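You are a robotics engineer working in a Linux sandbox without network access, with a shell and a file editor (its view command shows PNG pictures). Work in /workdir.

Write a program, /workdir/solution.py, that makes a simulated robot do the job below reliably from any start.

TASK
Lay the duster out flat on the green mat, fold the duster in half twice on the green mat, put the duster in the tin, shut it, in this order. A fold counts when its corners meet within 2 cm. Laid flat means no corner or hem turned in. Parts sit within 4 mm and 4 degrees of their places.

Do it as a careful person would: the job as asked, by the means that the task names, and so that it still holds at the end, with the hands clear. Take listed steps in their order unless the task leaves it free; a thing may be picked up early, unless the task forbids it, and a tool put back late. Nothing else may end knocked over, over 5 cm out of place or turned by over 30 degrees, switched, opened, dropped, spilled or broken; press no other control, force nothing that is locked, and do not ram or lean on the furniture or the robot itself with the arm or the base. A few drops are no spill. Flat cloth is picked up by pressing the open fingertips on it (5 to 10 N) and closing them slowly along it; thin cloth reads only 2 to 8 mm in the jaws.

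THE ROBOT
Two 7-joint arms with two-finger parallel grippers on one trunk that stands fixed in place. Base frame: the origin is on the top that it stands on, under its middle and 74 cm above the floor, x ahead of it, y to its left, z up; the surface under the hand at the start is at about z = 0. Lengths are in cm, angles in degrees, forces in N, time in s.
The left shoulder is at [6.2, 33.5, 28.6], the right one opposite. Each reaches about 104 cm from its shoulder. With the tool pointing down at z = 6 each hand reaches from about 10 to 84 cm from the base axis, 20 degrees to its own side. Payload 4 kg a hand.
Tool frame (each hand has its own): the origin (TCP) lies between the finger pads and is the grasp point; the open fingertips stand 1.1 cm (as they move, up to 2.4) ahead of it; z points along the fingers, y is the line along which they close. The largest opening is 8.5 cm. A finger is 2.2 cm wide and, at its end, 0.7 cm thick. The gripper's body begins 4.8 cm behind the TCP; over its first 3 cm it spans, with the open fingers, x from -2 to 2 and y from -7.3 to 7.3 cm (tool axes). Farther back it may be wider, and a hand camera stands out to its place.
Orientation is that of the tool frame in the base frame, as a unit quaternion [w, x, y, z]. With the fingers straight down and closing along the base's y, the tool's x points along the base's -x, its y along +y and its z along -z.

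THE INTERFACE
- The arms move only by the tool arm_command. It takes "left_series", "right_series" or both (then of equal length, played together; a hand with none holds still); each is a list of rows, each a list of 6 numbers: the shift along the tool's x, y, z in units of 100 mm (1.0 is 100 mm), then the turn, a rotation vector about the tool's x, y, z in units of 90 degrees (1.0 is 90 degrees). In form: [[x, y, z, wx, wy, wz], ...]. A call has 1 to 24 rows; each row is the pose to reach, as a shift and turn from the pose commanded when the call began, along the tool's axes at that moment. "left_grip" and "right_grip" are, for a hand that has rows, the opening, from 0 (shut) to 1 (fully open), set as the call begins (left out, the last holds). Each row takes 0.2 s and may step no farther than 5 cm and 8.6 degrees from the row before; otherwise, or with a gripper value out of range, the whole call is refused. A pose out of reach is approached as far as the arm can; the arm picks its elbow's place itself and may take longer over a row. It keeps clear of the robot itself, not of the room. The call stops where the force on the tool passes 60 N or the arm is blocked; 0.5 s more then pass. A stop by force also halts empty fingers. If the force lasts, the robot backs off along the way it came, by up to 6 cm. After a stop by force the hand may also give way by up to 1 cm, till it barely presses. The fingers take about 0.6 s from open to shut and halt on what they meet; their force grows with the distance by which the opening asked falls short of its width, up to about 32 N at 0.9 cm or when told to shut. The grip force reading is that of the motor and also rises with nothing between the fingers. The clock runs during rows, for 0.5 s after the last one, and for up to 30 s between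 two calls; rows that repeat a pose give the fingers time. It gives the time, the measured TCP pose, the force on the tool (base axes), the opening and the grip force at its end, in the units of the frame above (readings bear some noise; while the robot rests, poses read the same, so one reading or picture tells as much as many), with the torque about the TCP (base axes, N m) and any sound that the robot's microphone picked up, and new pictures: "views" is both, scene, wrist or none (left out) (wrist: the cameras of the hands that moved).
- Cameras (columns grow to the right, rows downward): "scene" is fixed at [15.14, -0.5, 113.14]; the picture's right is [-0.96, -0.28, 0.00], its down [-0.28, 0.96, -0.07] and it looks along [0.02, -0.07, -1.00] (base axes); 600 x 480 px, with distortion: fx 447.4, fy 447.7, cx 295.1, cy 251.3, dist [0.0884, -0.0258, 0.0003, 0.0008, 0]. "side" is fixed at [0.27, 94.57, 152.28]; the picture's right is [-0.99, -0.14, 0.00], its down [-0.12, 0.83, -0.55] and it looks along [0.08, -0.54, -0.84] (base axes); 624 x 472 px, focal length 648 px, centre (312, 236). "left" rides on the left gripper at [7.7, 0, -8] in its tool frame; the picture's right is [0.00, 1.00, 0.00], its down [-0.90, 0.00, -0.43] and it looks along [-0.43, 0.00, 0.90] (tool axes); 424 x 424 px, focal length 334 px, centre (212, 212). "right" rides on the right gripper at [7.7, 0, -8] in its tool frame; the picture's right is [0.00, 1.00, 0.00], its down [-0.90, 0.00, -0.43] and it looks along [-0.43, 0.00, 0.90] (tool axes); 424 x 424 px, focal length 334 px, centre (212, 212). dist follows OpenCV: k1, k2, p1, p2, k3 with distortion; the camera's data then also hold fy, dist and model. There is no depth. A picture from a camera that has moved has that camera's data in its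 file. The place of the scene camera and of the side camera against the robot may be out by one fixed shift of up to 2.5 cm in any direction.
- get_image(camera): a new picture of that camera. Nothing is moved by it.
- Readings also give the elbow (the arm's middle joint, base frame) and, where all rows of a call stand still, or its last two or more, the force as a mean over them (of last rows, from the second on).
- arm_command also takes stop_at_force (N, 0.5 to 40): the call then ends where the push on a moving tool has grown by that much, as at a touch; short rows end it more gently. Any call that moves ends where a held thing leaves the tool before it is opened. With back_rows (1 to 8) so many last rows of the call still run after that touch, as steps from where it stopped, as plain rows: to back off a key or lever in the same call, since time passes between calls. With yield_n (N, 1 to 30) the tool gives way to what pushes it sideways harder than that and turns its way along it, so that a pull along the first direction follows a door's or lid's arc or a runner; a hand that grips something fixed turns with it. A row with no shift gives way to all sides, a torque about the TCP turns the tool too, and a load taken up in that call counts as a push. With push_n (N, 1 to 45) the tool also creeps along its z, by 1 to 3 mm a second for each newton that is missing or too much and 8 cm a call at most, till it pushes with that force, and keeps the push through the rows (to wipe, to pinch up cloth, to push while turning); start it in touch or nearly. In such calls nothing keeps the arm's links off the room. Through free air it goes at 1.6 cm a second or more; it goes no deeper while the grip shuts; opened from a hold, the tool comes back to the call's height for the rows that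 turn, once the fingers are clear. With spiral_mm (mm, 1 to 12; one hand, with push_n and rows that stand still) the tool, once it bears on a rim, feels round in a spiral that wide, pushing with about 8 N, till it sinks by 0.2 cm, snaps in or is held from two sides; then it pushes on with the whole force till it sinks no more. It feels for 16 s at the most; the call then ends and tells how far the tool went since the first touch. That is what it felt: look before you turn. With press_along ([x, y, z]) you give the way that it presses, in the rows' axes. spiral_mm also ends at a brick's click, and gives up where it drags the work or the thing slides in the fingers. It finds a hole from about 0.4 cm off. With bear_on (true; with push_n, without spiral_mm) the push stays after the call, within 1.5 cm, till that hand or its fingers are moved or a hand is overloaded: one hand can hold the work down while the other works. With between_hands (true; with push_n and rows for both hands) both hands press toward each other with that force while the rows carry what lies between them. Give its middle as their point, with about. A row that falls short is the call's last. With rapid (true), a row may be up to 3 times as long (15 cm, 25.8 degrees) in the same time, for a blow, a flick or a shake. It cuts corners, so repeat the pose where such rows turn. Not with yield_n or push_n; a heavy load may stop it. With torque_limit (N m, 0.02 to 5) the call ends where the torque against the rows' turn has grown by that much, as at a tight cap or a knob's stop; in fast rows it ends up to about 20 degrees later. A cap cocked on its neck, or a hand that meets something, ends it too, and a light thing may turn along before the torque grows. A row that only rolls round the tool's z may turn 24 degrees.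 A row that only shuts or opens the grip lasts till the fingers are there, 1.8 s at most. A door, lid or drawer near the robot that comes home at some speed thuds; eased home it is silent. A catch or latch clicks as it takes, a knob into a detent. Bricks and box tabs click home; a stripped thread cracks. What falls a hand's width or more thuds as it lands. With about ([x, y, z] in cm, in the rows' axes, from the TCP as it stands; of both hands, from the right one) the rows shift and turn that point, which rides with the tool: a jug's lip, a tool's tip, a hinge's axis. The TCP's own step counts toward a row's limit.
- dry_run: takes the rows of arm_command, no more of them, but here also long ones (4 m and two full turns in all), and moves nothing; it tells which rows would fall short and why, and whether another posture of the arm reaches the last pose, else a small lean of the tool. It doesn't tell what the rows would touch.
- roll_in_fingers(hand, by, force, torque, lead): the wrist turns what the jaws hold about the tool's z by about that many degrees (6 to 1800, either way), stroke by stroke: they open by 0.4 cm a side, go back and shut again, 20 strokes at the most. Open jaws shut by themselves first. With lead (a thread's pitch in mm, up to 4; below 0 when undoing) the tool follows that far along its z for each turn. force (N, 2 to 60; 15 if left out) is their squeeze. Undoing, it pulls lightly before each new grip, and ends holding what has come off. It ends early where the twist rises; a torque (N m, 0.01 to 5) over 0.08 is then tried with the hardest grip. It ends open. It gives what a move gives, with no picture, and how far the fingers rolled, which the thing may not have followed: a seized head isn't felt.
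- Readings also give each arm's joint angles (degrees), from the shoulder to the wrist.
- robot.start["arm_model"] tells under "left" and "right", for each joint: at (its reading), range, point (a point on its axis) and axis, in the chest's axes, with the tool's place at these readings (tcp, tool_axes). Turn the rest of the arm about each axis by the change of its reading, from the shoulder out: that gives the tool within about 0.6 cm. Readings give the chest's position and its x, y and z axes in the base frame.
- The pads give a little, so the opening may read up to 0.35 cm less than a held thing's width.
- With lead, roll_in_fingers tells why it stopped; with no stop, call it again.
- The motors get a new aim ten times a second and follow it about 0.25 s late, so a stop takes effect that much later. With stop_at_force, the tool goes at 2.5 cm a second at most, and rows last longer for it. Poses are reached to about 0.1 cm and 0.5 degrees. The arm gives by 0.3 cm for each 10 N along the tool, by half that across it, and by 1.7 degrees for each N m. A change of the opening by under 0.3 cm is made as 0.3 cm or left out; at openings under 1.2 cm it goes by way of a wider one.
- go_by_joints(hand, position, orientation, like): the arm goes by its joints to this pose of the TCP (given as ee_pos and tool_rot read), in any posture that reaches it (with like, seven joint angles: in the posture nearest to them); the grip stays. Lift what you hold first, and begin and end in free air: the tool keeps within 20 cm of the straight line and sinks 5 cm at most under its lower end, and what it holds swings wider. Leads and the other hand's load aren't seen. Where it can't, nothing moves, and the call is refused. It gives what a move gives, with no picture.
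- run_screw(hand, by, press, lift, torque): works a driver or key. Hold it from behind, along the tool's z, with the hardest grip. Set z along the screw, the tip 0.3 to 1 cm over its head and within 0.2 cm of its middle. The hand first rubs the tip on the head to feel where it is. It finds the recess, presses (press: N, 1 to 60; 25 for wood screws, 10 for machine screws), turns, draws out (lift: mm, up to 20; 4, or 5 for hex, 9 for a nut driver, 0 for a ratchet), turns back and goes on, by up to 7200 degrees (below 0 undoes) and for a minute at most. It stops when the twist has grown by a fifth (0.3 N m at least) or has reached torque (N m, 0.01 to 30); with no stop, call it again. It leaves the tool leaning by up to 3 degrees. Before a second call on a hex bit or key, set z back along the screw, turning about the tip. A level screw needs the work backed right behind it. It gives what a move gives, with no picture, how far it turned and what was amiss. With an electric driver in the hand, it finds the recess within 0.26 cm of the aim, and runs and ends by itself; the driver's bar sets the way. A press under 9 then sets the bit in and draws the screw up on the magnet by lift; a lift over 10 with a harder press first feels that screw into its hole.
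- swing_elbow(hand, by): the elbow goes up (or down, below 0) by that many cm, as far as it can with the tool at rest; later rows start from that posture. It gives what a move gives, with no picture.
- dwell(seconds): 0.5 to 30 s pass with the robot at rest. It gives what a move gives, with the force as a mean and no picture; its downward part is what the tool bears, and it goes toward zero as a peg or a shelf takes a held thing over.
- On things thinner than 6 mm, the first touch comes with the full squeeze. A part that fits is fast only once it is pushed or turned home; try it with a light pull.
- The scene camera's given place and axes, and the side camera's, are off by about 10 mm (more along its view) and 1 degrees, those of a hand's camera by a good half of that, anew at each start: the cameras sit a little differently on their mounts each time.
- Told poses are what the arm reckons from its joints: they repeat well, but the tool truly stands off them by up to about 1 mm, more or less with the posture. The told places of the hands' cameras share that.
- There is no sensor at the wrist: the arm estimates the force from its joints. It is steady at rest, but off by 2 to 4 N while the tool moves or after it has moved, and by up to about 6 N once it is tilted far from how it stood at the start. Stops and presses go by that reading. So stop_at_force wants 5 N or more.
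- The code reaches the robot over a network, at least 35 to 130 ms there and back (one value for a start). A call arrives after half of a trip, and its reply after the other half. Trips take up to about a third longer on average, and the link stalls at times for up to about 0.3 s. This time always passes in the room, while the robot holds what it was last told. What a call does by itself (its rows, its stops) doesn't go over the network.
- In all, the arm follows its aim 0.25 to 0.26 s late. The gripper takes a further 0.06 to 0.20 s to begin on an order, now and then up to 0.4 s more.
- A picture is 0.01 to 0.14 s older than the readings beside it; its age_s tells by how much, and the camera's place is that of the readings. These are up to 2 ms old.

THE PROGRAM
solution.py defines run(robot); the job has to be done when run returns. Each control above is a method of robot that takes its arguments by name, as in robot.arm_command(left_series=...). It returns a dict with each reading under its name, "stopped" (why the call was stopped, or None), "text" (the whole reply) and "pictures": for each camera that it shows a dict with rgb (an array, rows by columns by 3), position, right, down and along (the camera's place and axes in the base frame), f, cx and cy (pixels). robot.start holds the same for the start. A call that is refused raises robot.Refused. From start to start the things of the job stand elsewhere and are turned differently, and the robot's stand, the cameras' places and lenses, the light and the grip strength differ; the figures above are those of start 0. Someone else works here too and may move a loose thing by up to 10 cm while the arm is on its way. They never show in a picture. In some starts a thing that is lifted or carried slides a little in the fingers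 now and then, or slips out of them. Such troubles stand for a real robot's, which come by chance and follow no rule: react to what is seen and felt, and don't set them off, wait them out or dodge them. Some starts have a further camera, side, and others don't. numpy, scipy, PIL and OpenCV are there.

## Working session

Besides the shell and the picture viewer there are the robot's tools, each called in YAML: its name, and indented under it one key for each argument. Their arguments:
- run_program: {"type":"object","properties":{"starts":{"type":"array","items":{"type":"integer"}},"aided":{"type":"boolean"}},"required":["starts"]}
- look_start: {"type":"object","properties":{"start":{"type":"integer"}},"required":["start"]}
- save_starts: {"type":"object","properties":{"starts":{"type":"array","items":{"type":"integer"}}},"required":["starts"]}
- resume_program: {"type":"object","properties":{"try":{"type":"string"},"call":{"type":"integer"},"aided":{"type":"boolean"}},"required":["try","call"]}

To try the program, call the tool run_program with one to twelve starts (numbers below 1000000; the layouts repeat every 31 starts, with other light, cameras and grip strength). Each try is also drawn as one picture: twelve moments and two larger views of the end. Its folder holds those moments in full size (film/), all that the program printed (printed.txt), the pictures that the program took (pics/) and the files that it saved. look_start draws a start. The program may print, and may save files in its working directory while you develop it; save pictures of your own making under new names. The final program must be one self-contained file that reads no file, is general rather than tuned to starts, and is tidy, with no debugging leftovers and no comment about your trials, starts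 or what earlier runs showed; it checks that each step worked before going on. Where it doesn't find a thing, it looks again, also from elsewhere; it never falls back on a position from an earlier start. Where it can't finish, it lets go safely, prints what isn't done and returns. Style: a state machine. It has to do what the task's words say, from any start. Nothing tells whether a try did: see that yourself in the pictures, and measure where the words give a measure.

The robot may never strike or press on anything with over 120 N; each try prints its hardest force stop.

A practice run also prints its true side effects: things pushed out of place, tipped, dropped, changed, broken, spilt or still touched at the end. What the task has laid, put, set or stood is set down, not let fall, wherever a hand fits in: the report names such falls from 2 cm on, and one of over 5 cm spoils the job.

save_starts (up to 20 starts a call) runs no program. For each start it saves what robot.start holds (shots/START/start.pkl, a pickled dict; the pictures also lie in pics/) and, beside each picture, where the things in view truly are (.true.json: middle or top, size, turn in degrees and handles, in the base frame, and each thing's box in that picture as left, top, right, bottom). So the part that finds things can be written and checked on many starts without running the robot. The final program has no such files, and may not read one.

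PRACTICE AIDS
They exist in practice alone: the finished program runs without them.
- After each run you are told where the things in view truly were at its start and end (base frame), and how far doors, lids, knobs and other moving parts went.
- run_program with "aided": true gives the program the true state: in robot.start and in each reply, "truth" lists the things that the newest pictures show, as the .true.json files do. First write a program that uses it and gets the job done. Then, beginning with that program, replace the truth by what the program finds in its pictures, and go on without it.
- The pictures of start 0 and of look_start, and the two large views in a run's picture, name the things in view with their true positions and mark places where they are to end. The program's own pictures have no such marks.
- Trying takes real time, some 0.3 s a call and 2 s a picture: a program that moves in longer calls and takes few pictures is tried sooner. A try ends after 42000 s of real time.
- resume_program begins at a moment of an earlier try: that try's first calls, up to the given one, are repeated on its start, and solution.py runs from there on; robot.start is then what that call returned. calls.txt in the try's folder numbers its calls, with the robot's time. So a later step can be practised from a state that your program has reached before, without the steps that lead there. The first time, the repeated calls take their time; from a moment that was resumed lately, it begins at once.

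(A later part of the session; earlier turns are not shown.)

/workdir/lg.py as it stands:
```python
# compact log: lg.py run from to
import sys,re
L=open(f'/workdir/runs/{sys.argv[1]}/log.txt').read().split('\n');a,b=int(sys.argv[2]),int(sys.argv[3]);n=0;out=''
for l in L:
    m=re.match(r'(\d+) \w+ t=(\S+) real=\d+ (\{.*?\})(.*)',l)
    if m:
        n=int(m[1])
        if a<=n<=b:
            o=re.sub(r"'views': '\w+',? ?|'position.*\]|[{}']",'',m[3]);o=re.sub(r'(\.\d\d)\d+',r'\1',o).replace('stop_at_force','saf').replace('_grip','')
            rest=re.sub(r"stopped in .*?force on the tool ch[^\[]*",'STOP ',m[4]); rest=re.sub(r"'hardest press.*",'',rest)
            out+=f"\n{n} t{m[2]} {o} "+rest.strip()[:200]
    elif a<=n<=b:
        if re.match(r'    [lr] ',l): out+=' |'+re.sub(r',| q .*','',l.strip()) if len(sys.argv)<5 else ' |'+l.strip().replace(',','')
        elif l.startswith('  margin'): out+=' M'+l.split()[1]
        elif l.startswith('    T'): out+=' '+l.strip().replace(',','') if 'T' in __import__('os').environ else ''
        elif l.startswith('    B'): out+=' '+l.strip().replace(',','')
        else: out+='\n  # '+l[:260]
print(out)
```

```bash
cd /workdir; cat dev/scene.py dev/flat.py; cat dev/spy.py dev/x3.py dev/st5.py
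```

```text
# ---------------------------------------------------------------- the things

PARK = {"left": pose((20, 62), 26, 60), "right": pose((46, -36), 24, 0)}
ROOM = [Rect((115, 0), 0, (100, 400), 200), Rect((0, -111), 0, (400, 100), 200), Rect((50, 92), 0, (28, 100), 32)]
SEARCH = np.array([(36, -20), (42, 4), (30, -40), (18, -14), (24, 18)], float)
TIN_SIDE, TIN_HEIGHT, TIN_WALL = 18.6, 5.0, 0.5
LID_HEIGHT = 1.5


class Scene:
    """Finds the things and keeps where they were last seen."""

    def __init__(self, arms, eyes):
        self.arms, self.eyes = arms, eyes
        self.mat = self.tin = self.lid = self.duster = None
        self.mind()

    def mind(self, *boxes):
        """Sets which boxes the arms keep clear of, besides the room."""
        self.arms.boxes = ROOM + list(boxes)

    def park(self, hand):
        if dist(self.arms.where(hand)[:3], PARK[hand][:3]) > 2:
            self.arms.travel(hand, unwound(hand, PARK[hand]))

    def overview(self, colour, least):
        """A colour's largest patch on the work top, from the fixed camera, if need be with the arms aside."""
        for aside in ((), HANDS):
            for hand in aside:
                self.park(hand)
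            chart = Chart([self.eyes.snap("scene")], colour, (25, -10), 48, 0.5).keep_largest(2.0)
            if chart.area > least:
                return chart
        return None

    def find_mat(self):
        """Finds the mat, and by it how the hand cameras sit on their mounts."""
        seen = self.overview("green", 700)
        if seen is None:
            raise Trouble("the mat is not in sight")
        rough = bounding(seen.rim, 0.2)
        corner = max(rough.corners(), key=lambda c: c[0] - c[1])
        near = corner + (rough.centre - corner) * 0.35
        views = {"left": ((near, 32, 8, -140), (near, 26, 8, 50), (rough.centre, 56, 18, -40)),
                 "right": ((rough.centre, 56, 18, 70), (near, 26, 8, -30), (near, 32, 8, 170))}
        sights = []
        for hand, places in views.items():
            self.park(OTHER[hand])
            sights += [(hand, self.eyes.look(hand, *place)) for place in places]
        wide = Chart([sights[2][1], sights[3][1]], "green", rough.centre, 35, 0.4).keep_largest(1.5)
        if wide.area < 700:
            raise Trouble("the mat is not in sight")
        mat, fixes = calibrate(sights, bounding(wide.rim, 0.2))
        self.mat = mat.facing(0)
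        self.eyes.fixes.update(fixes)

    def find_boxes(self):
        """Finds the tin and its lid, from as many places as that takes."""
        self.park("left")
        sights = []
        for place in SEARCH:
            sights.append(self.eyes.look("right", place, 62, 20))
            found = {knob: square for square, knob in find_squares(sights, TIN_SIDE, (30, -15), 45, 0.45)}
            if len(found) == 2:
                self.tin, self.lid = fit_box(sights, found[False], TIN_HEIGHT)[0], fit_box(sights, found[True], LID_HEIGHT)[0]
                return self.mind(self.tin, self.lid)
        raise Trouble("the tin and its lid are not both in sight")

    def measure(self, box):
        """Looks closely at a box that was seen before, and follows it if it has been moved."""
        self.park("left")
        for turn in (None, None, 120):
            sight = self.eyes.look("right", box.centre, 32 + box.top, 12, turn and self.arms.where("right")[3] + turn)
            before = box.centre
            if self.follow(box, [sight]) > 0.6 and dist(box.centre, before) < 4:
                return sight
        self.tin = self.lid = None
        raise Trouble("the tin or its lid is not where it was")

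    @staticmethod
    def follow(box, sights):
        """Fits a box's place to sights; gives the share of its outline that they bear out."""
        guesses = [box] + [square for square, _ in find_squares(sights, TIN_SIDE, box.centre, 13, 0.15)[:1]]
        fit, share = max((fit_box(sights, guess, box.top) for guess in guesses), key=lambda f: f[1])
        if share > 0.25:
            box.centre, box.yaw = fit.centre, nearest(fit.yaw, box.yaw, 90)
        return share

    def find_duster(self):
        """The duster's outline, from as many places as it takes to see nearly all of it."""
        if self.duster is None:
            seen = self.overview("yellow", 40)
            self.duster = SEARCH[0] if seen is None else seen.rim.mean(0)
        hand = "left" if self.duster[1] < -8 and self.duster[0] < 25 else "right"
        self.park(OTHER[hand])
        sights, places = [], list(SEARCH)
        while len(sights) < 3 and places:
            yaw = self.arms.where(hand)[3] + 110 if sights else None
            sights.append(self.eyes.look(hand, self.duster, 48, 16, yaw))
            outline = Outline(sights, self.duster, 30)
            if outline.area < 60:
                sights, self.duster = [], places.pop(0)
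                continue
            self.duster = outline.centre
            if outline.open.mean() > 0.95:
                break
        if not sights:
            self.duster = None
            raise Trouble("the duster is not in sight")
        return outline

    def support(self, xy):
        """The height of what cloth lies on at a place."""
        return self.lid.top if self.lid.outside(xy) < 1 else 0.0


# ---------------------------------------------------------------- laying flat

POSTS = (((6, 33), 4.7), ((0, 0), 5.4), ((6, -33), 4.7))
# The edge that the fingers hold ends so far ahead of them.
FLOP = 4.5
# Distance before the end and height of the hands on their way down; the lower hem first skims the table.
LAY_PATH = ((32, 30), (31, 24.8), (26, 23.2), (21, 20), (15, 15), (8, 9), (2.5, 4.2), (0, 2.0))
# Places against the mat's middle, each with the height at which hanging cloth passes it.
DRAG_PATH = (((6, -22), 38), ((9, -10), 25), ((15, 1), 13), ((16.7, 15), 4.5))


def spare(sheet, mat):
    """How far (cm) a sheet lies inside the mat and off the robot's feet."""
    feet = [sheet.outside(np.array(centre)) - radius for centre, radius in POSTS]
    return min(0.5 - mat.outside(sheet.corners()).max(), *feet)


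def resting_place(sheet, mat):
    """The place on the mat that has room for a sheet and takes the least turning."""
    def cost(v):
        room = min(spare(Rect(v[:2], v[2], sheet.size), mat), 1.5)
        return ((v[2] - sheet.yaw) / 40)**2 + dist(v[:2], sheet.centre) / 200 - room

    starts = [np.r_[mat.centre, sheet.yaw + turn] for turn in (-30, 0, 30)]
    fits = [minimize(cost, v, method="Nelder-Mead", options={"initial_simplex": v + np.eye(4, 3) * 3, "xatol": 0.05})
            for v in starts]
    v = min(fits, key=lambda fit: fit.fun).x
    return Rect(v[:2], v[2], sheet.size)


class Spreader:
    """Opens the duster and places it on the mat."""

    def __init__(self, hands):
        self.hands, self.arms, self.scene = hands, hands.arms, hands.scene

    def trail(self, hand, inward, hanging):
        """Draws the cloth that one hand holds over the mat, so that it trails behind and opens."""
        start = self.arms.where(hand)
        route, place, facing = [start + UP * max((38 if hanging else 4) - start[2], 0)], start[:2], inward
        for spot, z in DRAG_PATH[0 if hanging else 1:]:
            spot = self.scene.mat.at(*spot)
            facing = nearest(heading(place - spot) if len(route) > hanging else self.scene.mat.yaw - 105, facing)
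            yaw = start[3] + facing - inward
            route.append(pose(spot, z if hanging else 4.5, yaw + roll_excess(hand, spot, yaw)))
            place = spot
        self.hands.carry({hand: route + [route[-1] + pose(3.5 * unit(facing), -3.3, 0)]})
        self.arms.hold([hand], 2, grip={hand: 3.0})
        self.hands.lift(hand)

    def drag(self, outline, attempt):
        """Takes the duster by one point and trails it: flat where it lies before the mat, else hanging."""
        mat, tin = self.scene.mat, self.scene.tin
        way = unit(mat.yaw + 75)
        tips = outline.tips + [outline.farthest(heading(way) + turn) for turn in (0, -90, 180, 90)]
        hanging = attempt > 1 or (outline.centre - mat.centre) @ way > -15 or tin.outside(outline.rim).min() < 0.5
        if tin.outside(outline.centre) < 0:
            tips = [Tip(tin.centre - ON_TOP.depth * unit(tin.yaw), tin.yaw, 0)]
            self.scene.mind(self.scene.lid)
        plans = []
        for tip in tips:
            later = [(mat.at(*DRAG_PATH[-1][0]), nearest(mat.yaw - 97 - tip.inward, 0))]
            hand, p, cost = self.hands.nearer_hand(tip, ON_TOP, later, "left")
            plans.append((cost - 3 * tip.quality - (0 if hanging else tip.place @ way), hand, p, tip))
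        plans.sort(key=lambda plan: plan[0])
        _, hand, p, tip = plans[attempt % 2 if hanging and len(plans) > 1 else 0]
        self.scene.park(OTHER[hand])
        self.hands.take(hand, p, tip, ON_TOP, outline)
        self.trail(hand, tip.inward, hanging)
        self.scene.mind(tin, self.scene.lid)
        self.scene.duster = mat.at(11, -2)

    def plan_lay(self, outline, gentle, skip):
        """A pair of tips to lift the duster by: the best but for skip, or None if there is none."""
        tips = outline.tips + [outline.farthest(direction) for direction in range(0, 360, 45)]
        lines = []
        for right, left in product(tips, repeat=2):
            line = left.place - right.place
            along, length = nearest(heading(line), 45), np.linalg.norm(line)
            if 12 < length < SIDE + 2 and -55 < along < 130:
                side = np.sign(cross(line, outline.centre - right.place))
                askew = nearest(np.array([right.inward - side * 45, left.inward - side * 135]), along) - along
                merit = (right.quality + 0.1) * (left.quality + 0.1) * np.exp(-askew @ askew / 60**2)
                lines.append((merit * min(length / SIDE, 1)**2 * (1 if side > 0 else 0.3), along, {"left": left, "right": right}))
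        plans = []
        for merit, along, tips in sorted(lines, key=lambda line: -line[0])[:8]:
            pinches, later, sheet = {}, {}, self.laying_place()
            for hand, side in zip(HANDS, (1, -1)):
                off = nearest(along + 90 + side * 90 - tips[hand].inward, 0)
                square = tips[hand].quality > 0.3 and 15 < abs(off) < 85 and not gentle
                pinches[hand] = AT_CORNER._replace(askew=45 * np.sign(off)) if square else ON_TOP._replace(askew=off)
                later[hand] = [(sheet.at(side * (12.8 - pinches[hand].aside), SIDE / 2), sheet.yaw - along + off - pinches[hand].askew)]
            pair = Pair(self.hands, tips, pinches, later)
            if pair.cost < 14:
                plans.append((merit * np.exp(-pair.cost / 8), pair))
        return sorted(plans, key=lambda plan: -plan[0])[skip % len(plans)][1] if plans else None

    def laying_place(self):
        """Where both hands have room to lay the duster down: over the mat's far edge."""
        return Rect(self.scene.mat.at(8, -3.5), self.scene.mat.yaw + 14, SIDE)

    def lay(self, outline, pair):
        """Lifts the duster by two tips till it hangs, stretches it and trails it down."""
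        sheet, along = self.laying_place(), pair.along
        pair.take(outline)
        taut = SIDE - 0.8 - sum(pinch.aside for pinch in pair.pinches.values())
        pair.span = min(pair.span, taut - 4)
        pair.go([(pair.middle, 5, pair.along, 0)])
        for hand in HANDS:
            pair.yaws[hand] += nearest(along - pair.tips[hand].inward - pair.pinches[hand].askew, 0, 180) + pair.along - along
        stops = [(sheet.at(0, SIDE / 2 - FLOP - before), z, sheet.yaw, 0) for before, z in LAY_PATH]
        pair.go([(pair.middle, 20, pair.along, 0), (sheet.at(2, -12), 34, sheet.yaw, 0)])
        pair.stretch(taut)
        pair.go(stops[:1])
        pair.go(stops[1:], step=1.8)
        pair.release(5.0)
        self.scene.duster = sheet.centre

    def tug(self, outline, tip, shift, turn=0.0, curl=0.0):
        """Slides a tip along under the pressing fingertips, then strokes outward over what curls up there."""
        arms, end = self.arms, tip.place + shift + PRESSING.depth * unit(tip.inward + turn)
        hand, p, _ = self.hands.nearer_hand(tip, PRESSING, [(end, turn)], "right")
        self.scene.park(OTHER[hand])
        self.hands.compare(self.hands.hover(hand, p, PRESSING.opening), outline)
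        push = arms.bear_on(hand, p, PRESSING.opening, PRESSING.push) + PRESSING.push
        rows = arms.steer({hand: turned(arms.where(hand), end, turn)}, fixed_end=False)
        arms.press(hand, arms.trace(rows, 1.5, 6)[hand], push)
        if curl:
            raised = arms.where(hand) + 0.75 * UP
            stroke = arms.trace({hand: [raised, raised - pose((PRESSING.depth + curl) * unit(tip.inward), 0, 0)]}, 0.9)
            arms.play({hand: stroke[hand][:1 + np.cumprod(arms.margin(stroke)[1:] > 0.8).sum()]})
        self.hands.lift(hand)
        self.scene.duster = outline.centre + shift / 2

    def smooth(self, outline, sheet, tips, skip):
        """Draws the duster out where it falls shortest, at a corner or at the middle of a side."""
        tips = tips + [Tip(outline.rim_toward(outline.centre, way), way + 180, 0) for way in sheet.yaw + np.arange(0, 360, 90)]
        short = np.repeat([DIAGONAL, SIDE], 4) / 2 - [dist(tip.place, outline.centre) for tip in tips]
        across = short + short[[2, 3, 0, 1, 6, 7, 4, 5]]
        costs = [self.hands.nearer_hand(tip, PRESSING, (), "right")[2] / 4 + 0.3 * unit(tip.inward)[1] for tip in tips]
        k = np.argsort(costs - across - short / 2)[skip % len(tips)]
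        self.tug(outline, tips[k], -across[k] * unit(tips[k].inward), curl=np.clip(across[k], 0.5, 3))

    def place(self, outline, sheet, tips):
        """Slides the flat duster wholly onto the mat, by the corner that has the longest way out."""
        goal = resting_place(sheet, self.scene.mat)
        shifts = goal.corners() - [tip.place for tip in tips]
        k = np.argmin([shift @ unit(tip.inward) - np.linalg.norm(shift) / 2 for shift, tip in zip(shifts, tips)])
        self.tug(outline, tips[k], shifts[k], goal.yaw - sheet.yaw)


import pickle as _pk, time as _tm
class Spy:
    def __init__(s,r):
        s._r=r; s.start=r.start; s.Refused=r.Refused; s.n=0; s.t0=_tm.time(); s.f=open('log.txt','w'); s.truth={}; s._keep(r.start)
    def note(s,*a): s.f.write(' '.join(map(str,a))+'\n'); s.f.flush()
    def _keep(s,r):
        for t in r.get('truth',[]) or []: s.truth[t['name']]=t if 'centre' in t else s.truth.get(t['name'],t)
        if r.get('pictures'):
            d=dict(r); d['pictures']={c:dict(p,rgb=cv2.imencode('.png',p['rgb'])[1]) for c,p in r['pictures'].items()}
            _pk.dump(d,open(f'r{s.n:03d}.pkl','wb'))
            for t in r.get('truth',[]) or []:
                if t['name'][:3]=='tin' and 'centre' in t: s.note('    B',t['name'],t['centre'],t['yaw'],t['tilt'])
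                if t['name']=='duster': s.note('    T',t['own_corners'],'top',t['top_z'],'open',t['lies_open'],{k:v for k,v in t.items() if k not in('name','own_corners','top_z','lies_open','corners','box','centre')} or '')
    def __getattr__(s,name):
        def f(**k):
            s.n+=1
            try: r=getattr(s._r,name)(**k)
            except s.Refused as e: s.note(s.n,name,'REFUSED',e); raise
            o={a:b for a,b in k.items() if not a.endswith('series') and a not in('press_along','orientation','like') and b!='none'}
            s.note(s.n,name[:4],f"t={r.get('time')} real={_tm.time()-s.t0:.0f}",o,(r.get('stopped') or '')[:110], r['text'][:300] if name=='dry_run' else [l for l in r['text'].split('\n') if 'reach' in l or not l.startswith(('time','left','right','chest')) and 'stopped' not in l] or '')
            for h in HANDS:
                if (h+'_series' in k or k.get('hand')==h) and h+'_ee_pos' in r:
                    s.note('   ',h[0],r[h+'_ee_pos'],'F',r[h+'_wrist_force'],*(('M',r[h+'_wrist_torque']) if 'push_n' in k else ()),'w',r[h+'_grip_width'],r[h+'_finger_force'],'q',[round(x) for x in r[h+'_joint angles']],'e',[round(x) for x in r[h+'_elbow']])
            s._keep(r)
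            return r
        return f

import os, sys, traceback, builtins
ROBOT=None; VIEWS=not os.environ.get('V')
def startno(): return int(os.getcwd().split('start')[-1])
def note(*a): ROBOT.note(*a)
def print(*a): builtins.print(*a); note('PRINT',*a)
def fmt(v):
    if isinstance(v,Rect): return f'R({v.centre.round(2).tolist()} {v.yaw:.1f} {v.size.round(1).tolist()} t{v.top:.1f})'
    if isinstance(v,Tip): return f'Tip({v.place.round(1).tolist()} {v.inward:.0f} q{v.quality:.2f})'
    if isinstance(v,Outline): return f'Outline(a{v.area/784:.3f} open{v.open.mean() if len(v.open) else 0:.2f} {fmt(v.tips)})'
    if isinstance(v,Pair): return f'Pair(c{v.cost:.1f} along{v.along:.0f} {fmt(v.tips)} {fmt(v.poses)})'
    if isinstance(v,np.ndarray): return str(v.round(1).tolist())
    if isinstance(v,(list,tuple)): return '['+' '.join(fmt(x) for x in v)+']'
    if isinstance(v,dict): return '{'+' '.join(f'{k}:{fmt(x)}' for k,x in v.items())+'}'
    if isinstance(v,(float,np.floating)): return f'{v:.2f}'
    if isinstance(v,(str,int,bool,np.bool_,type(None))): return str(v)
    return '.'
def watch(owner,name,before=False):
    f=globals()[name] if owner is None else getattr(owner,name)
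    def g(*a,**k):
        if before: note('>>',name,fmt([x for x in a if not isinstance(x,Outline)]))
        r=f(*a,**k)
        if not before: note('==',name,fmt([x for x in a if not isinstance(x,Outline)]),'->',fmt(r))
        return r
    if owner is None: globals()[name]=g
    else: setattr(owner,name,staticmethod(g) if isinstance(owner.__dict__[name],staticmethod) else g)
_play=Arms.play
def play(self,rows,*a,**k):
    m=self.margin(rows)
    if len(m)>6 or m.min()<1: self.robot.note('  margin',m.min().round(1),'at',m.argmin(),'of',len(m),{h:np.round(r[-1]).tolist() for h,r in rows.items()})
    if m.min()<0.5 and os.environ.get('V'):
        for i in range(len(m)):
            if m[i]<0.5: builtins.print(self.robot.n+1,i,m[i].round(1),[(h[0],rows[h][i].round().astype(int).tolist(),float(clearance(h,rows[h][i],self.boxes).round(1)[0]),int(joint_margin(h,rows[h][i])[0])) for h in rows])
    if (len(rows)==2 or LIMIT.get('look') and self.holds(next(iter(rows)))) and not a and 'views' not in k and 'push_n' not in k and VIEWS: k['views']='both'
    return _play(self,rows,*a,**k)
Arms.play=play
def dump(job,state):
    sc=job.scene
    _pk.dump(dict(state=state,gains=job.eyes.gains,fixes=job.eyes.fixes,shut=job.arms.shut,duster=sc.duster,
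        rects={k:getattr(sc,k) and vars(getattr(sc,k)) for k in('mat','tin','lid')},
        home=job.tin_home and vars(job.tin_home),job={k:v for k,v in vars(job).items() if isinstance(v,(int,bool))}),open(f'state{job.robot.n:03d}.pk','wb'))
def load(job,path):
    d=_pk.load(open(path,'rb')); sc=job.scene
    job.eyes.gains,job.eyes.fixes,job.arms.shut,sc.duster=d['gains'],d['fixes'],d['shut'],d['duster']
    for k,v in d['rects'].items(): setattr(sc,k,v and Rect(**v))
    vars(job).update(d['job']); job.tin_home=d['home'] and Rect(**d['home']); sc.mind(sc.tin,sc.lid); dump(job,d['state']); return d['state']
class Enough(BaseException): pass
LIMIT=dict(t=900,real=4500)
def staged(name):
    f=getattr(Job,name)
    def g(self):
        if self.arms.reading['time']-self.robot.start['time']>LIMIT['t'] or _tm.time()-self.robot.t0>LIMIT['real']: raise Enough
        note('STATE',name,'after call',self.robot.n,'t',self.arms.reading['time']); dump(self,name)
        if os.environ.get('V'): builtins.print('STATE',name,self.robot.n,self.arms.reading['time'])
        return f(self)
    setattr(Job,name,g)
for _n in LEFT_TO_DO: staged(_n)
for _o,_n in ((Outline,'misfit'),(Outline,'flaws'),(Outline,'differs'),(Scene,'follow'),(Scene,'find_duster'),(Spreader,'plan_lay'),(Hands,'hover'),(Arms,'pinch'),
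              (None,'free_place'),(None,'lies_in_tin'),(None,'put_lid_on'),(None,'seat_lid'),(None,'resting_place')): watch(_o,_n)
for _o,_n in ((Spreader,'drag'),(Spreader,'lay'),(Spreader,'tug'),(Spreader,'smooth'),(Spreader,'place'),(Spreader,'trail'),(Pair,'take'),(Pair,'stretch'),(Pair,'release'),(Hands,'take'),(Hands,'scoop'),(None,'move_tin'),(Job,'let_go')): watch(_o,_n,True)
def begin(robot):
    global ROBOT
    ROBOT=Spy(robot); return Job(ROBOT)
def guarded(f,*a):
    try: f(*a)
    except Enough: print('ENOUGH')
    except Exception: print(traceback.format_exc())
def run(robot): guarded(begin(robot).run)

STARTS=[int(s) for s in '6 13 26 9 0 18 8 7 12 3 10 14'.split()]
def idx(): return STARTS.index(startno()) if startno() in STARTS else startno()%12
LIMIT.update(t=800,real=4000)
_begin=begin
def begin(robot):
    global FLIP_ASIDE,AT_CREASE
    FLIP_ASIDE=[10.,9.][idx()//2%2]; AT_CREASE=AT_CREASE._replace(layers=[.25,.21,.25][idx()%3]); return _begin(robot)
_take_packet=take_packet
def take_packet(hands,outline,packet):
    global RAISE_PATH,AT_CREASE
    k=idx()%2*2; note('>> S%d'%k)
    if k<2: return _take_packet(hands,outline,packet)
    keep=RAISE_PATH,AT_CREASE; RAISE_PATH=((2.2, 2.6, 2.5, 8), (2.9, 2.8, 4.5, 17), (3.8, 3.3, 6.5, 23)); AT_CREASE=AT_CREASE._replace(layers=.45)
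    try: hands.scoop(outline,packet.facing(packet.yaw+180),8.)
    finally: RAISE_PATH,AT_CREASE=keep
    note('== pinch -> scooped',hands.arms.width('right')); return SCOOP_DEPTH
watch(None,'straighten_strip',True)
_p2=Arms.play
def play2(self,rows,*a,**k):
    if LIMIT.get('look') and VIEWS and not a and 'views' not in k and list(rows)==['right'] and rows['right'][-1][2]<8 and 'push_n' not in k and LIMIT['look']>1: k['views']='wrist'
    return _p2(self,rows,*a,**k)
Arms.play=play2
def looking(name):
    f=getattr(Job,name)
    def g(self):
        LIMIT['look']=2; note('>> V aside',FLIP_ASIDE,'layers',AT_CREASE.layers)
        try: return f(self)
        finally: LIMIT['look']=0
    setattr(Job,name,g)
looking('fold_twice'); looking('stow')
_so=Job.start_over
def start_over(self):
    print('START OVER')
    if self.arms.reading['time']>430: raise Enough
    return _so(self)
Job.start_over=start_over
def shut(self): raise Enough
Job.shut=shut
if os.environ.get('V')=='2':
    def run(robot):
        job=begin(robot); job.find_things(); job.make_room(); job.scene.duster=np.array([24,15.]); job.fold_twice(); job.scene.duster=np.array([24,22.])
        job.robot._r.poly=Rect((24.7,22),0,14.2).corners(); job.put_back(); job.stow()
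```

```bash
cd /workdir; cat t19.py; python3 t19.py 039; cat tr.py | head -30
```

```text
# corner offsets (against the mean of the two lowest layers) per stage
import sys,glob,re,ast,numpy as np
np.set_printoptions(precision=1,suppress=True,floatmode='fixed',sign=' ')
for d in sorted(glob.glob(f'runs/{sys.argv[1]}_start*'),key=lambda s:int(s.split('start')[-1])):
    st=None; out=[]; order=None; pend=False; S=''; yaw=None
    for l in open(d+'/log.txt'):
        if l.startswith('STATE'): st=l.split()[1]; pend=True
        if l.startswith('>> V aside') and not S: S=l.split()[3]+'/'+l.split()[5]
        if l.startswith('>> S'): S+=' '+l[3:].strip()
        if l.startswith('    B tin ['): tin=np.array(ast.literal_eval(l[l.index('['):l.index(']')+1])); ty=float(l.split(']')[1].split()[0])
        if l.startswith('    T'):
            T=np.array(ast.literal_eval(l[6:l.index(' top')]))
            if st=='fold_once' and order is None and T[:,0].max()>25: pass
            if st=='spread' or (st=='fold_once' and False): F=T
            if pend and st=='fold_twice':
                near=np.argsort(T[:,1])[:2]; far=np.argsort(T[:,1])[2:]
                o=[near[np.argmin(T[near,2])],near[np.argmax(T[near,2])],far[np.argmax(T[far,2])],far[np.argmin(T[far,2])]]
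                order=o; out.append('f1 '+str((T[o[1]]-T[o[0]])[:2])+str((T[o[2]]-T[o[3]])[:2])); pend=False
            if pend and st in('check_folds','check_tin') and order:
                pend=False; P=T[order]; D=np.linalg.norm(P[:,None]-P,axis=-1).max(); R=P-P[3]
                if st=='check_tin':
                    c=P[:,:2].mean(0)-tin[:2]; a=np.degrees(np.arctan2(c[1],c[0]))-135; a=ty+90*round((a-ty)/90); a=np.radians(a)
                    R[:,:2]=R[:,:2]@np.array([[np.cos(a),-np.sin(a)],[np.sin(a),np.cos(a)]]); b=(P[3,:2]-tin[:2])@np.array([[np.cos(a),-np.sin(a)],[np.sin(a),np.cos(a)]])
                out.append(f'{st[6:9]} {D:.1f} '+''.join(str(r[:2]) for r in R[:3])+(f' z{R[:3,2].max():.1f}' if st!='check_tin' else ' at'+str(b)))
    print(d[14:].ljust(3),S.ljust(12),' | '.join(out))
0   10.0/0.21 S0 f1 [ 0.1  0.0][-0.3  0.8] | fol 2.4 [-1.3  1.6][-0.3  2.4][-0.5  0.6] z0.6 | tin 2.5 [-1.4  1.3][-0.2  2.5][-0.6  0.8] at[-5.8  4.0]
3   10.0/0.25 S2 f1 [ 0.2 -0.4][-0.1 -0.4] | fol 2.5 [-0.6  0.2][ 0.8  1.7][-0.2 -0.6] z0.2 | tin 7.4 [-4.1  4.6][-2.7  6.9][-2.9  3.9] at[-0.9 -2.1]
6   10.0/0.25 S0 f1 [ 0.1 -0.1][-1.0  0.2] | fol 2.3 [-0.5  1.5][ 0.6  2.2][ 0.0  0.2] z0.4 | tin 1.6 [-1.6 -0.2][-0.7  1.1][-0.7 -0.3] at[-7.3  5.0]
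7   9.0/0.21 S2  f1 [ 0.2 -0.2][-0.1 -0.1] | fol 2.5 [-0.8  0.7][ 0.6  2.1][-0.2 -0.3] z0.2 | tin 3.8 [-1.5  2.1][-0.2  3.8][-0.1  0.9] at[-4.3  1.1]
8   9.0/0.25 S0  f1 [ 0.0  0.6][ 0.3 -0.3] | fol 2.1 [-0.8  0.6][ 0.5  1.4][ 0.1 -0.6] z0.7 | tin 3.4 [-3.3 -0.9][-1.5  0.3][-2.0 -1.5] at[-4.5  5.3]
9   9.0/0.25 S2  f1 [ 0.4 -0.4][ 0.0  0.0] | fol 2.4 [-0.3  0.3][ 1.0  1.8][-0.1 -0.3] z0.2 | tin 7.1 [-5.4  4.6][-4.3  5.6][-4.6  4.1] at[-0.3 -3.0]
10  9.0/0.21 S0  f1 [ 0.2  0.1][ 0.1 -0.2] | fol 2.7 [-0.1  0.9][ 0.9  2.2][ 0.1 -0.4] z0.5 | tin 3.2 [-0.3  1.0][ 0.7  2.3][-0.5 -0.7] at[-8.1  4.0]
12  10.0/0.25 S0 f1 [ 0.1 -0.2][ 0.3 -0.3] | fol 2.3 [-0.6  0.2][ 0.8  1.7][ 0.0 -0.5] z0.2 | tin 2.5 [-0.5  0.5][ 0.7  1.9][-0.2 -0.5] at[-6.7  4.8]
13  10.0/0.21 S2 f1 [ 0.0 -0.4][ 0.2 -0.5] | fol 2.6 [-0.8 -0.2][ 0.7  1.9][ 0.1 -0.5] z0.2
14  9.0/0.25 S2  f1 [ 0.2 -0.3][-0.1 -0.3] | fol 2.8 [-0.7  0.9][ 0.9  2.2][-0.1 -0.4] z0.4 | tin 4.3 [-1.7  2.7][ 0.1  4.3][-0.1  1.4] at[-3.8  2.1]
18  10.0/0.25 S2 f1 [ 0.2 -0.1][-0.1 -0.2] | fol 2.4 [-0.4  0.9][ 0.7  1.9][-0.1 -0.4] z0.8 | tin 4.3 [-1.0  2.9][ 0.0  4.3][ 0.3  1.4] at[-3.9  1.9]
26  9.0/0.25 S0  f1 [ 0.5  2.0][ 0.1  0.3] | fol 3.9 [ 2.0  3.4][ 2.3  0.7][ 0.1  0.3] z0.2 | tin 4.6 [ 2.2  3.7][ 3.1  3.3][ 0.1  0.6] at[-8.3  3.7]
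# tr.py STATE run... : corner track from a state on
import sys,re
for run in sys.argv[2:]:
    print(run); on=False; last=None; hand=''
    for l in open(f'runs/{run}/log.txt'):
        if l.startswith('STATE'): 
            if on: print('  ',l.strip())
            on=l.split()[1] in sys.argv[1].split(',')
        m=re.match(r'(\d+) \w+ t=',l)
        if m: n=m[1]; hand=''
        if re.match(r'    [lr] \[',l): hand+=' '+l.strip()[0]+re.search(r'\[.*?\]',l)[0].replace(',','')+' w'+l.split(' w ')[1].split()[0]
        if on and l.startswith('    T'):
            t=l.strip()[2:].replace(',','').split(' open')[0]
            if t!=last: print('  ',n,t,hand)
            last=t
        if on and l.startswith(('== pinch','PRINT','>> V','>> S')): print('  ',l.strip()[:3],l.strip()[-22:])
```

```bash
cd /workdir; grep -l "thing left the tool" runs/*/log.txt | while read f; do echo $f $(awk '/^STATE/{s=$2} /thing left the tool/{print s, $1}' $f); done; ls runs | wc -l; cat c.py
```

```text
runs/008_start34/log.txt 20
runs/008_start96/log.txt 13
runs/010_start34/log.txt 13
runs/013_start34/log.txt 15
runs/015_start66/log.txt 79
runs/015_start8/log.txt 93
runs/016_start58/log.txt 42
runs/019_start35/log.txt 16
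runs/027_start0/log.txt find_things 36
runs/028_start0/log.txt spread 100 spread 189 spread 195 spread 249 spread 293
runs/028_start19/log.txt spread 233
runs/028_start2/log.txt spread 99
runs/028_start24/log.txt spread 278 spread 308
runs/028_start4/log.txt spread 46
runs/029_start10/log.txt spread 190
runs/029_start11/log.txt spread 127
runs/029_start12/log.txt spread 183 spread 199 spread 206 spread 219
runs/029_start13/log.txt spread 148 spread 213
runs/029_start16/log.txt spread 129
runs/029_start18/log.txt spread 148
runs/029_start21/log.txt spread 121 spread 130
runs/029_start22/log.txt spread 71 spread 128
runs/029_start7/log.txt spread 124
runs/030_start0/log.txt spread 177 spread 187 spread 197
runs/030_start15/log.txt spread 128
runs/030_start3/log.txt spread 47
runs/030_start4/log.txt spread 47
runs/031_start11/log.txt spread 64 spread 145
runs/031_start12/log.txt spread 116
runs/031_start13/log.txt spread 75
runs/031_start16/log.txt spread 49 fold_twice 269
runs/031_start17/log.txt spread 100 spread 112 spread 131
runs/031_start20/log.txt spread 136
runs/031_start21/log.txt spread 229 spread 240
runs/031_start22/log.txt spread 171
runs/031_start7/log.txt stow 197
runs/032_start11/log.txt spread 65 stow 196
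runs/032_start12/log.txt stow 221
runs/032_start16/log.txt spread 49
runs/032_start17/log.txt fold_twice 156
runs/034_start0/log.txt fold_twice 153 fold_twice 171
runs/034_start1/log.txt fold_twice 141 fold_twice 162
runs/034_start10/log.txt fold_twice 208 fold_twice 212 fold_twice 230
runs/034_start15/log.txt fold_twice 273 fold_twice 313 fold_twice 317
runs/034_start23/log.txt fold_twice 242 fold_twice 245 fold_twice 267
runs/034_start3/log.txt fold_twice 160
runs/034_start4/log.txt spread 48 fold_twice 159
runs/034_start5/log.txt fold_twice 164 fold_twice 178 fold_twice 201 fold_twice 225
runs/035_start3/log.txt spread 49
runs/035_start4/log.txt spread 49 fold_twice 158 shut 229
runs/035_start9/log.txt fold_twice 166
runs/036_start1/log.txt fold_twice 244
runs/036_start21/log.txt fold_twice 180
runs/036_start4/log.txt spread 48
runs/036_start7/log.txt fold_twice 151
runs/036_start9/log.txt spread 47 fold_twice 165 fold_twice 179 fold_twice 193
runs/037_start10/log.txt fold_twice 149
runs/037_start16/log.txt fold_twice 197
runs/037_start17/log.txt spread 59 spread 203
runs/037_start24/log.txt fold_twice 145 fold_twice 159 fold_twice 173
runs/037_start25/log.txt fold_twice 142
runs/038_start18/log.txt fold_twice 164
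runs/038_start6/log.txt fold_twice 177 fold_twice 192
runs/038_start8/log.txt fold_twice 179
runs/039_start14/log.txt stow 186
217
# c.py cols size run n[cam] ... : crop of the scene picture round the duster (or raw wrist with l/r/w)
import sys;from ld import *
cols,H=int(sys.argv[1]),int(sys.argv[2]);ims=[];C=dict(l='left',r='right',s='scene',d='side')
for a in sys.argv[3:]:
    if '_' in a: run=a;continue
    n=int(a.rstrip('lrsdw')); d=ld(run,n); P=d['pictures']
    for c in a.lstrip('0123456789') or 's':
        name=C.get(c) or [k for k in P if k in('left','right')][0]
        if name not in P: ims.append(np.zeros((H,H,3),np.uint8)); continue
        p=P[name]; im=p['rgb'][:,:,::-1]
        if c in 'sd':
            t=[t for t in d['truth'] if t['name']=='duster']; x=np.array(t[0]['centre'] if t else [24,15,0])-p['position']; v=np.array([p['right'],p['down'],p['along']])@x
            u=(int(p['cx']+p['f']*v[0]/v[2]),int(p['cy']+p['f']*v[1]/v[2])); im=cv2.getRectSubPix(np.ascontiguousarray(im),(150,150),u)
        im=np.uint8(255*(cv2.resize(im,(H,H),interpolation=cv2.INTER_AREA if H<im.shape[0] else cv2.INTER_CUBIC)/255.)**.8)
        cv2.putText(im,f'{run[:3]}.{run[9:]} {n}{c}',(3,14),0,.5,(0,0,255),1);ims.append(im)
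while len(ims)%cols: ims.append(0*ims[0])
cv2.imwrite('/workdir/m.png',np.vstack([np.hstack(ims[i:i+cols]) for i in range(0,len(ims),cols)]))
```

```bash
cd /workdir; python3 lg.py 035_start4 222 240 | cut -c1-260; ls runs/035_start4 | tr '\n' ' ' | tail -c 400; echo; python3 lg.py 027_start0 30 42 | cut -c1-260; ls runs/027_start0/ | tr '\n' ' '
```

```text
222 t428.7 right: 1.0  |r [37.97 -18.53 26.86] F [0.4 -0.4 0.4] w 8.47 0.0
223 t429.5   |r [38.0 -18.54 26.82] F [0.4 -0.4 0.6] w 8.47 0.1 B tin [41.4 -15.1 2.5] -141.0 0 B tin lid [27.8 -41.8 1.8] -78.0 0
  # == follow [R([41.5, -15.09] 38.9 [18.5, 18.5] t5.0) [.]] -> 1.00
  # == lies_in_tin [. R([41.5, -15.09] 38.9 [18.5, 18.5] t5.0)] -> True
  # STATE shut after call 223 t 429.5 M5.8
224 t431.9 right: 1.0  |r [28.08 -41.59 24.51] F [0.9 -0.4 -1.0] w 8.47 0.1
225 t432.6   |r [28.08 -41.58 24.49] F [0.8 0.1 -0.4] w 8.47 0.1 B tin [41.4 -15.1 2.5] -141.0 0 B tin lid [27.8 -41.8 1.8] -78.0 0
  # == follow [R([28.0, -41.74] 11.6 [18.4, 18.4] t1.5) [.]] -> 1.00
226 t434.6 right: 0.58  |r [28.31 -41.55 8.17] F [-0.4 -0.4 0.1] w 4.99 0.1 M0.8
227 t437.0 saf: 6  |r [28.37 -41.57 4.17] F [-0.4 0.3 0.0] w 4.99 0.1 M0.8
228 t438.4 right: 0.0  |r [28.37 -41.57 4.18] F [0.3 0.1 1.5] w 2.83 40.8 M2.4
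229 t439.9  stopped in row 5 (right hand): the held thing left the tool; the commanded pose is now the measured one |r [29.38 -39.52 10.24] F [0.3 -0.7 0.4] w 0.0 33.1 B tin [41.4 -15.1 2.5] -141.0 0 B tin lid [27.8 -41.9 1.8] -79.0 0
  # == seat_lid [. right [28.0, -41.8, 1.9, 30.1, 8.6, 5.1] [41.5, -15.1, 6.2, 57.5, 5.3, 8.4]] -> False
230 t441.3 right: 0.58  |r [29.43 -39.5 10.28] F [1.1 -0.5 0.1] w 5.04 0.0
231 t442.4   |r [29.37 -39.52 18.29] F [-0.1 0.0 0.6] w 5.04 0.0
  # == put_lid_on [. .] -> False
  # STATE check_tin after call 231 M5.9
232 t444.8 right: 1.0  |r [37.22 -17.46 26.79] F [-0.8 -0.1 0.4] w 8.52 0.1
233 t445.6   |r [37.22 -17.51 26.77] F [-0.7 -0.1 0.4] w 8.52 0.1 B tin [41.4 -15.1 2.5] -141.0 0 B tin lid [27.8 -41.9 1.8] -79.0 0
  # == follow [R([41.47, -15.09] 38.9 [18.5, 18.5] t5.0) [.]] -> 1.00
  # == lies_in_tin [. R([41.47, -15.09] 38.9 [18.5, 18.5] t5.0)] -> True
  # STATE shut after call 233 t 445.6
234 t451.4 hand: right,   |r [23.72 -44.19 23.3] F [-0.6 -1.1 -0.4] w 8.52 0.1
235 t452.1 right: 1.0  |r [23.7 -44.2 23.43] F [-1.1 -1.7 -0.5] w 8.52 0.1
236 t452.9   |r [23.7 -44.19 23.42] F [-1.2 -1.7 -0.5] w 8.52 0.1 B tin [41.4 -15.1 2.5] -141.0 0 B tin lid [27.8 -41.9 1.8] -79.0 0
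  # == follow [R([27.86, -41.92] 10.7 [18.4, 18.4] t1.5) [.]] -> 1.00 M2.6
237 t455.3 right: 0.58  |r [28.23 -41.69 8.14] F [-0.3 -0.1 0.5] w 5.04 0.1 M0.8
238 t457.5 saf: 6  |r [28.16 -41.68 4.14] F [-0.5 1.4 0.6] w 5.04 0.1 M0.7
239 t458.8 right: 0.0  |r [28.19 -41.72 4.15] F [-0.5 0.7 2.3] w 2.83 41.4 M2.4
240 t462.8   |r [41.61 -14.65 10.28] F [1.6 0.0 -1.7] w 2.83 40.5 B tin [41.4 -15.1 2.5] -141.0 0 B tin lid [41.4 -15.0 7.9] -51.0 0 M0.6
 r198.pkl r200.pkl r213.pkl r214.pkl r215.pkl r216.pkl r217.pkl r218.pkl r219.pkl r220.pkl r223.pkl r225.pkl r229.pkl r233.pkl r236.pkl r240.pkl r241.pkl r243.pkl r246.pkl solution.py state000.pk state022.pk state031.pk state033.pk state053.pk state070.pk state106.pk state117.pk state119.pk state146.pk state182.pk state184.pk state194.pk state196.pk state221.pk state223.pk state231.pk state233.pk 

30 t80.3   |r [33.57 -42.13 24.48] F [0.0 -1.0 -0.1] w 8.52 0.0 B tin [44.9 -7.2 2.5] 54.0 0 B tin lid [33.5 -42.2 1.8] 7.0 0
  # == follow [R([33.51, -42.22] 6.8 [18.4, 18.4] t1.5) [. .]] -> 1.00
  # lid R([33.51, -42.22] 6.8 [18.4, 18.4] t1.5) {'name': 'tin lid', 'centre': [33.5, -42.2, 1.8], 'size': [18.8, 18.8, 3.5], 'yaw': 7.0, 'tilt': 0, 'foot_top_z': [0.0, 3.5]}
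31 t81.9 right: 0.58  |r [33.49 -42.19 14.06] F [0.4 -0.6 0.0] w 5.04 0.0
32 t82.7   |r [33.48 -42.22 14.08] F [0.2 -1.1 0.1] w 5.0 0.0 B tin [44.9 -7.2 2.5] 54.0 0 B tin lid [33.5 -42.2 1.8] 7.0 0
  # == follow [R([33.5, -42.07] 6.9 [18.4, 18.4] t1.5) [.]] -> 0.79
33 t84.1   |r [33.49 -42.18 6.49] F [0.1 -1.4 0.9] w 5.0 0.0 M0.6
34 t85.7 saf: 6  |r [33.49 -42.2 4.02] F [0.9 -1.2 1.5] w 5.0 0.2 M0.6
35 t87.0 right: 0.0  |r [33.49 -42.2 4.01] F [1.0 -1.2 1.3] w 2.8 32.1 M2.7
36 t88.7  stopped in row 6 (right hand): the held thing left the tool; the commanded pose is now the measured one |r [35.07 -37.38 10.44] F [1.2 -1.4 1.0] w 0.0 25.2
  # == seat_lid [. right [33.5, -42.2, 1.7, 75.0, 0.2, 0.1] [44.8, -7.3, 5.5, 31.8, 0.2, -0.0]] -> False
37 t90.0 right: 0.58  |r [35.06 -37.38 10.41] F [1.3 -1.4 1.3] w 4.96 0.1
38 t91.2   |r [35.05 -37.38 18.44] F [0.1 -0.2 1.1] w 4.96 0.1
  # == put_lid_on [. .] -> False M7.9
39 t93.5 right: 1.0  |r [43.58 -11.96 21.84] F [0.1 -0.2 0.0] w 8.52 0.0
40 t94.3   |r [43.57 -12.01 21.85] F [0.1 -0.5 0.0] w 8.52 0.0 B tin [44.9 -7.2 2.5] 54.0 0 B tin lid [34.0 -41.8 1.8] 8.0 0
  # {'name': 'tin', 'centre': [44.9, -7.2, 2.5], 'size': [18.6, 18.6, 5.0], 'yaw': 54.0, 'tilt': 0, 'foot_top_z': [0.0, 5.0]} {'name': 'tin lid', 'centre': [34.0, -41.8, 1.8], 'size': [18.8, 18.8, 3.5], 'yaw': 8.0, 'tilt': 0, 'foot_top_z': [0.0, 3.5]}
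  # 
calls.txt film film.png log.txt pics printed.txt r000.pkl r002.pkl r004.pkl r007.pkl r009.pkl r012.pkl r015.pkl r018.pkl r020.pkl r023.pkl r025.pkl r027.pkl r030.pkl r032.pkl r040.pkl solution.py state000.pk 
```

```bash
cd /workdir; cat st.py; grep -n "^STATE" runs/039_start26/log.txt; python3 tr.py fold_once,fold_twice 039_start26 | cut -c1-200 | head -40
```

```text
# st.py SIZE COLS run[:from-to] ...: top-down picture at each find_duster, labelled with what followed
from off import *
import pickle,os
size,cols=int(sys.argv[1]),int(sys.argv[2]); cx,cy,reach=map(float,os.environ.get('A','20,14,27').split(',')); ims=[]
for run in sys.argv[3:]:
    lo,hi=0,9999
    if ':' in run: run,r=run.split(':'); lo,hi=map(int,r.split('-'))
    st=pickle.load(open(sorted(glob.glob(f'runs/{run}/state*.pk'))[-1],'rb')); items=[]; n=0; pics=[]; last=None
    for l in open(f'runs/{run}/log.txt'):
        m=re.match(r'(\d+) \w+ t=',l)
        if m:
            n=int(m[1])
            if "'wrist'" in l: pics.append(n)
        if l.startswith('STATE'): pics=[]
        if l.startswith('== find_duster'): last=[pics[-1],[],re.search(r'Outline\((a\S+)',l)[1]]; items.append(last)
        if last and re.match(r'>> (drag|lay|tug|\w+)|STATE (fold|check|stow|put)|PRINT',l) and l.split()[1] not in('take','trail','stretch','release','let_go','move_tin'): last[1].append(l.split()[1][:8] if l[0]!='P' else '!')
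    for n,acts,area in items:
        if not lo<=n<=hi: continue
        d=ld(run,n); r=R0(); r.start=d; a=Arms(r); c=[k for k in d['pictures'] if k in HANDS][0]; p=d['pictures'][c]
        s=Sight(p,st['gains'][c],st['fixes'][c],((),()),a.width(c)); s.rgb=p['rgb']; t={t['name']:t for t in d.get('truth',[])}.get('duster')
        o=Outline([s],(cx,cy) if not t or t['centre'][1]>-8 else t['centre'][:2],reach); o.rim=o.rim[:0]
        ims.append(draw(s,o,t and np.array(t['own_corners']),f"{run[9:]}.{n} {t and t['lies_open']} {area} {' '.join(acts)}",size))
    if os.environ.get('R'):
        while len(ims)%cols: ims.append(0*ims[0])
show(ims,cols)
4:STATE find_things after call 0 t 0.0
76:STATE make_room after call 21 t 57.2
109:STATE make_room after call 31 t 76.9
119:STATE spread after call 33 t 79.6
177:STATE spread after call 52 t 118.5
308:STATE spread after call 88 t 190.9
348:STATE spread after call 99 t 219.8
384:STATE spread after call 109 t 239.2
440:STATE spread after call 125 t 273.6
475:STATE spread after call 135 t 289.4
486:STATE fold_once after call 137 t 293.2
578:STATE fold_twice after call 164 t 345.4
711:STATE check_folds after call 199 t 425.8
722:STATE put_back after call 201 t 428.9
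754:STATE put_back after call 211 t 452.6
765:STATE stow after call 213 t 455.2
861:STATE check_tin after call 236 t 500.4
039_start26
   139 [[8.4 -1.0 0.3] [-1.1 23.6 0.3] [23.6 34.5 1.0] [33.7 8.7 0.3]] top 1.6  r[0.57 9.53 13.67] w3.63
   ==  .8] 3.60 7.50] -> True
   151 [[7.3 -0.2 0.3] [-1.1 23.3 0.3] [23.4 34.3 1.0] [33.3 8.5 0.3]] top 2.2  l[31.63 23.2 13.83] w3.63
   ==  .0] 3.60 7.50] -> True
   160 [[12.8 4.4 2.7] [11.8 7.6 3.9] [29.0 26.7 2.8] [29.2 25.7 2.5]] top 16.3  l[28.69 23.9 17.28] w0.23 r[13.8 5.96 17.27] w0.13
   162 [[17.6 1.3 0.6] [18.2 3.3 0.8] [17.6 29.1 1.3] [17.5 28.8 0.6]] top 3.3  l[30.92 26.84 3.15] w0.23 r[31.07 3.44 3.11] w0.13
   163 [[17.6 1.3 0.6] [18.2 3.3 0.8] [17.6 29.1 1.1] [17.5 28.8 0.6]] top 3.2  l[30.92 26.83 3.16] w2.31 r[31.06 3.43 3.17] w2.38
   164 [[17.6 1.3 0.6] [18.1 3.3 0.8] [17.6 29.1 1.1] [17.5 28.8 0.6]] top 3.2  l[30.91 26.76 13.13] w2.31 r[31.13 3.42 13.25] w2.31
   >>   aside 9.0 layers 0.25
   STATE fold_twice after call 164 t 345.4
   182 [[17.8 1.0 0.3] [18.3 3.1 0.5] [17.6 29.0 1.1] [17.5 28.7 0.6]] top 3.9  l[27.39 3.34 2.73] w0.23
   183 [[17.8 1.0 0.3] [18.3 3.1 0.5] [17.6 29.0 1.1] [17.5 28.7 0.6]] top 4.3  l[27.39 3.41 3.16] w0.2
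   ==  0 7.50 179.08] -> True
   184 [[22.5 1.1 0.3] [21.4 3.1 2.6] [17.4 28.3 1.1] [17.3 28.0 0.5]] top 8.6  l[28.52 5.59 8.92] w0.2
   186 [[22.5 1.1 0.3] [20.0 5.8 3.0] [17.4 28.3 1.1] [17.3 28.0 0.5]] top 8.6  r[24.65 4.91 4.72] w7.0
   187 [[19.6 1.3 4.3] [20.2 4.2 2.8] [17.4 28.1 1.1] [17.3 27.9 0.5]] top 4.3  l[30.0 4.51 4.43] w0.2 r[22.41 5.71 4.85] w7.0
   188 [[19.6 1.5 4.2] [20.2 4.3 2.6] [17.4 28.1 1.1] [17.3 27.9 0.5]] top 4.2  r[22.49 4.6 4.31] w4.52
   189 [[19.7 1.4 4.3] [20.2 4.2 2.7] [17.4 28.1 1.1] [17.3 27.9 0.5]] top 4.3  r[22.56 3.63 3.75] w2.48
   190 [[19.7 1.5 4.2] [20.2 4.2 2.6] [17.4 28.1 1.1] [17.3 27.9 0.5]] top 4.2  l[30.0 4.52 4.45] w2.41
   192 [[19.6 1.5 4.1] [20.0 4.2 2.5] [17.4 28.1 1.1] [17.3 27.9 0.5]] top 4.1  r[22.47 3.24 3.29] w1.19
   193 [[19.7 1.4 4.1] [20.0 3.8 2.1] [17.4 28.1 1.1] [17.3 27.9 0.5]] top 4.1  r[22.55 2.83 2.95] w0.36
   197 [[20.1 27.6 6.2] [20.4 27.1 3.2] [17.4 28.2 1.0] [17.3 27.9 0.6]] top 6.2  r[22.84 27.27 4.24] w0.36
   198 [[19.1 30.1 2.7] [19.5 28.2 0.8] [17.4 28.2 0.9] [17.3 27.9 0.6]] top 4.0  r[22.86 27.24 4.22] w3.43
   STATE check_folds after call 199 t 425.8
```

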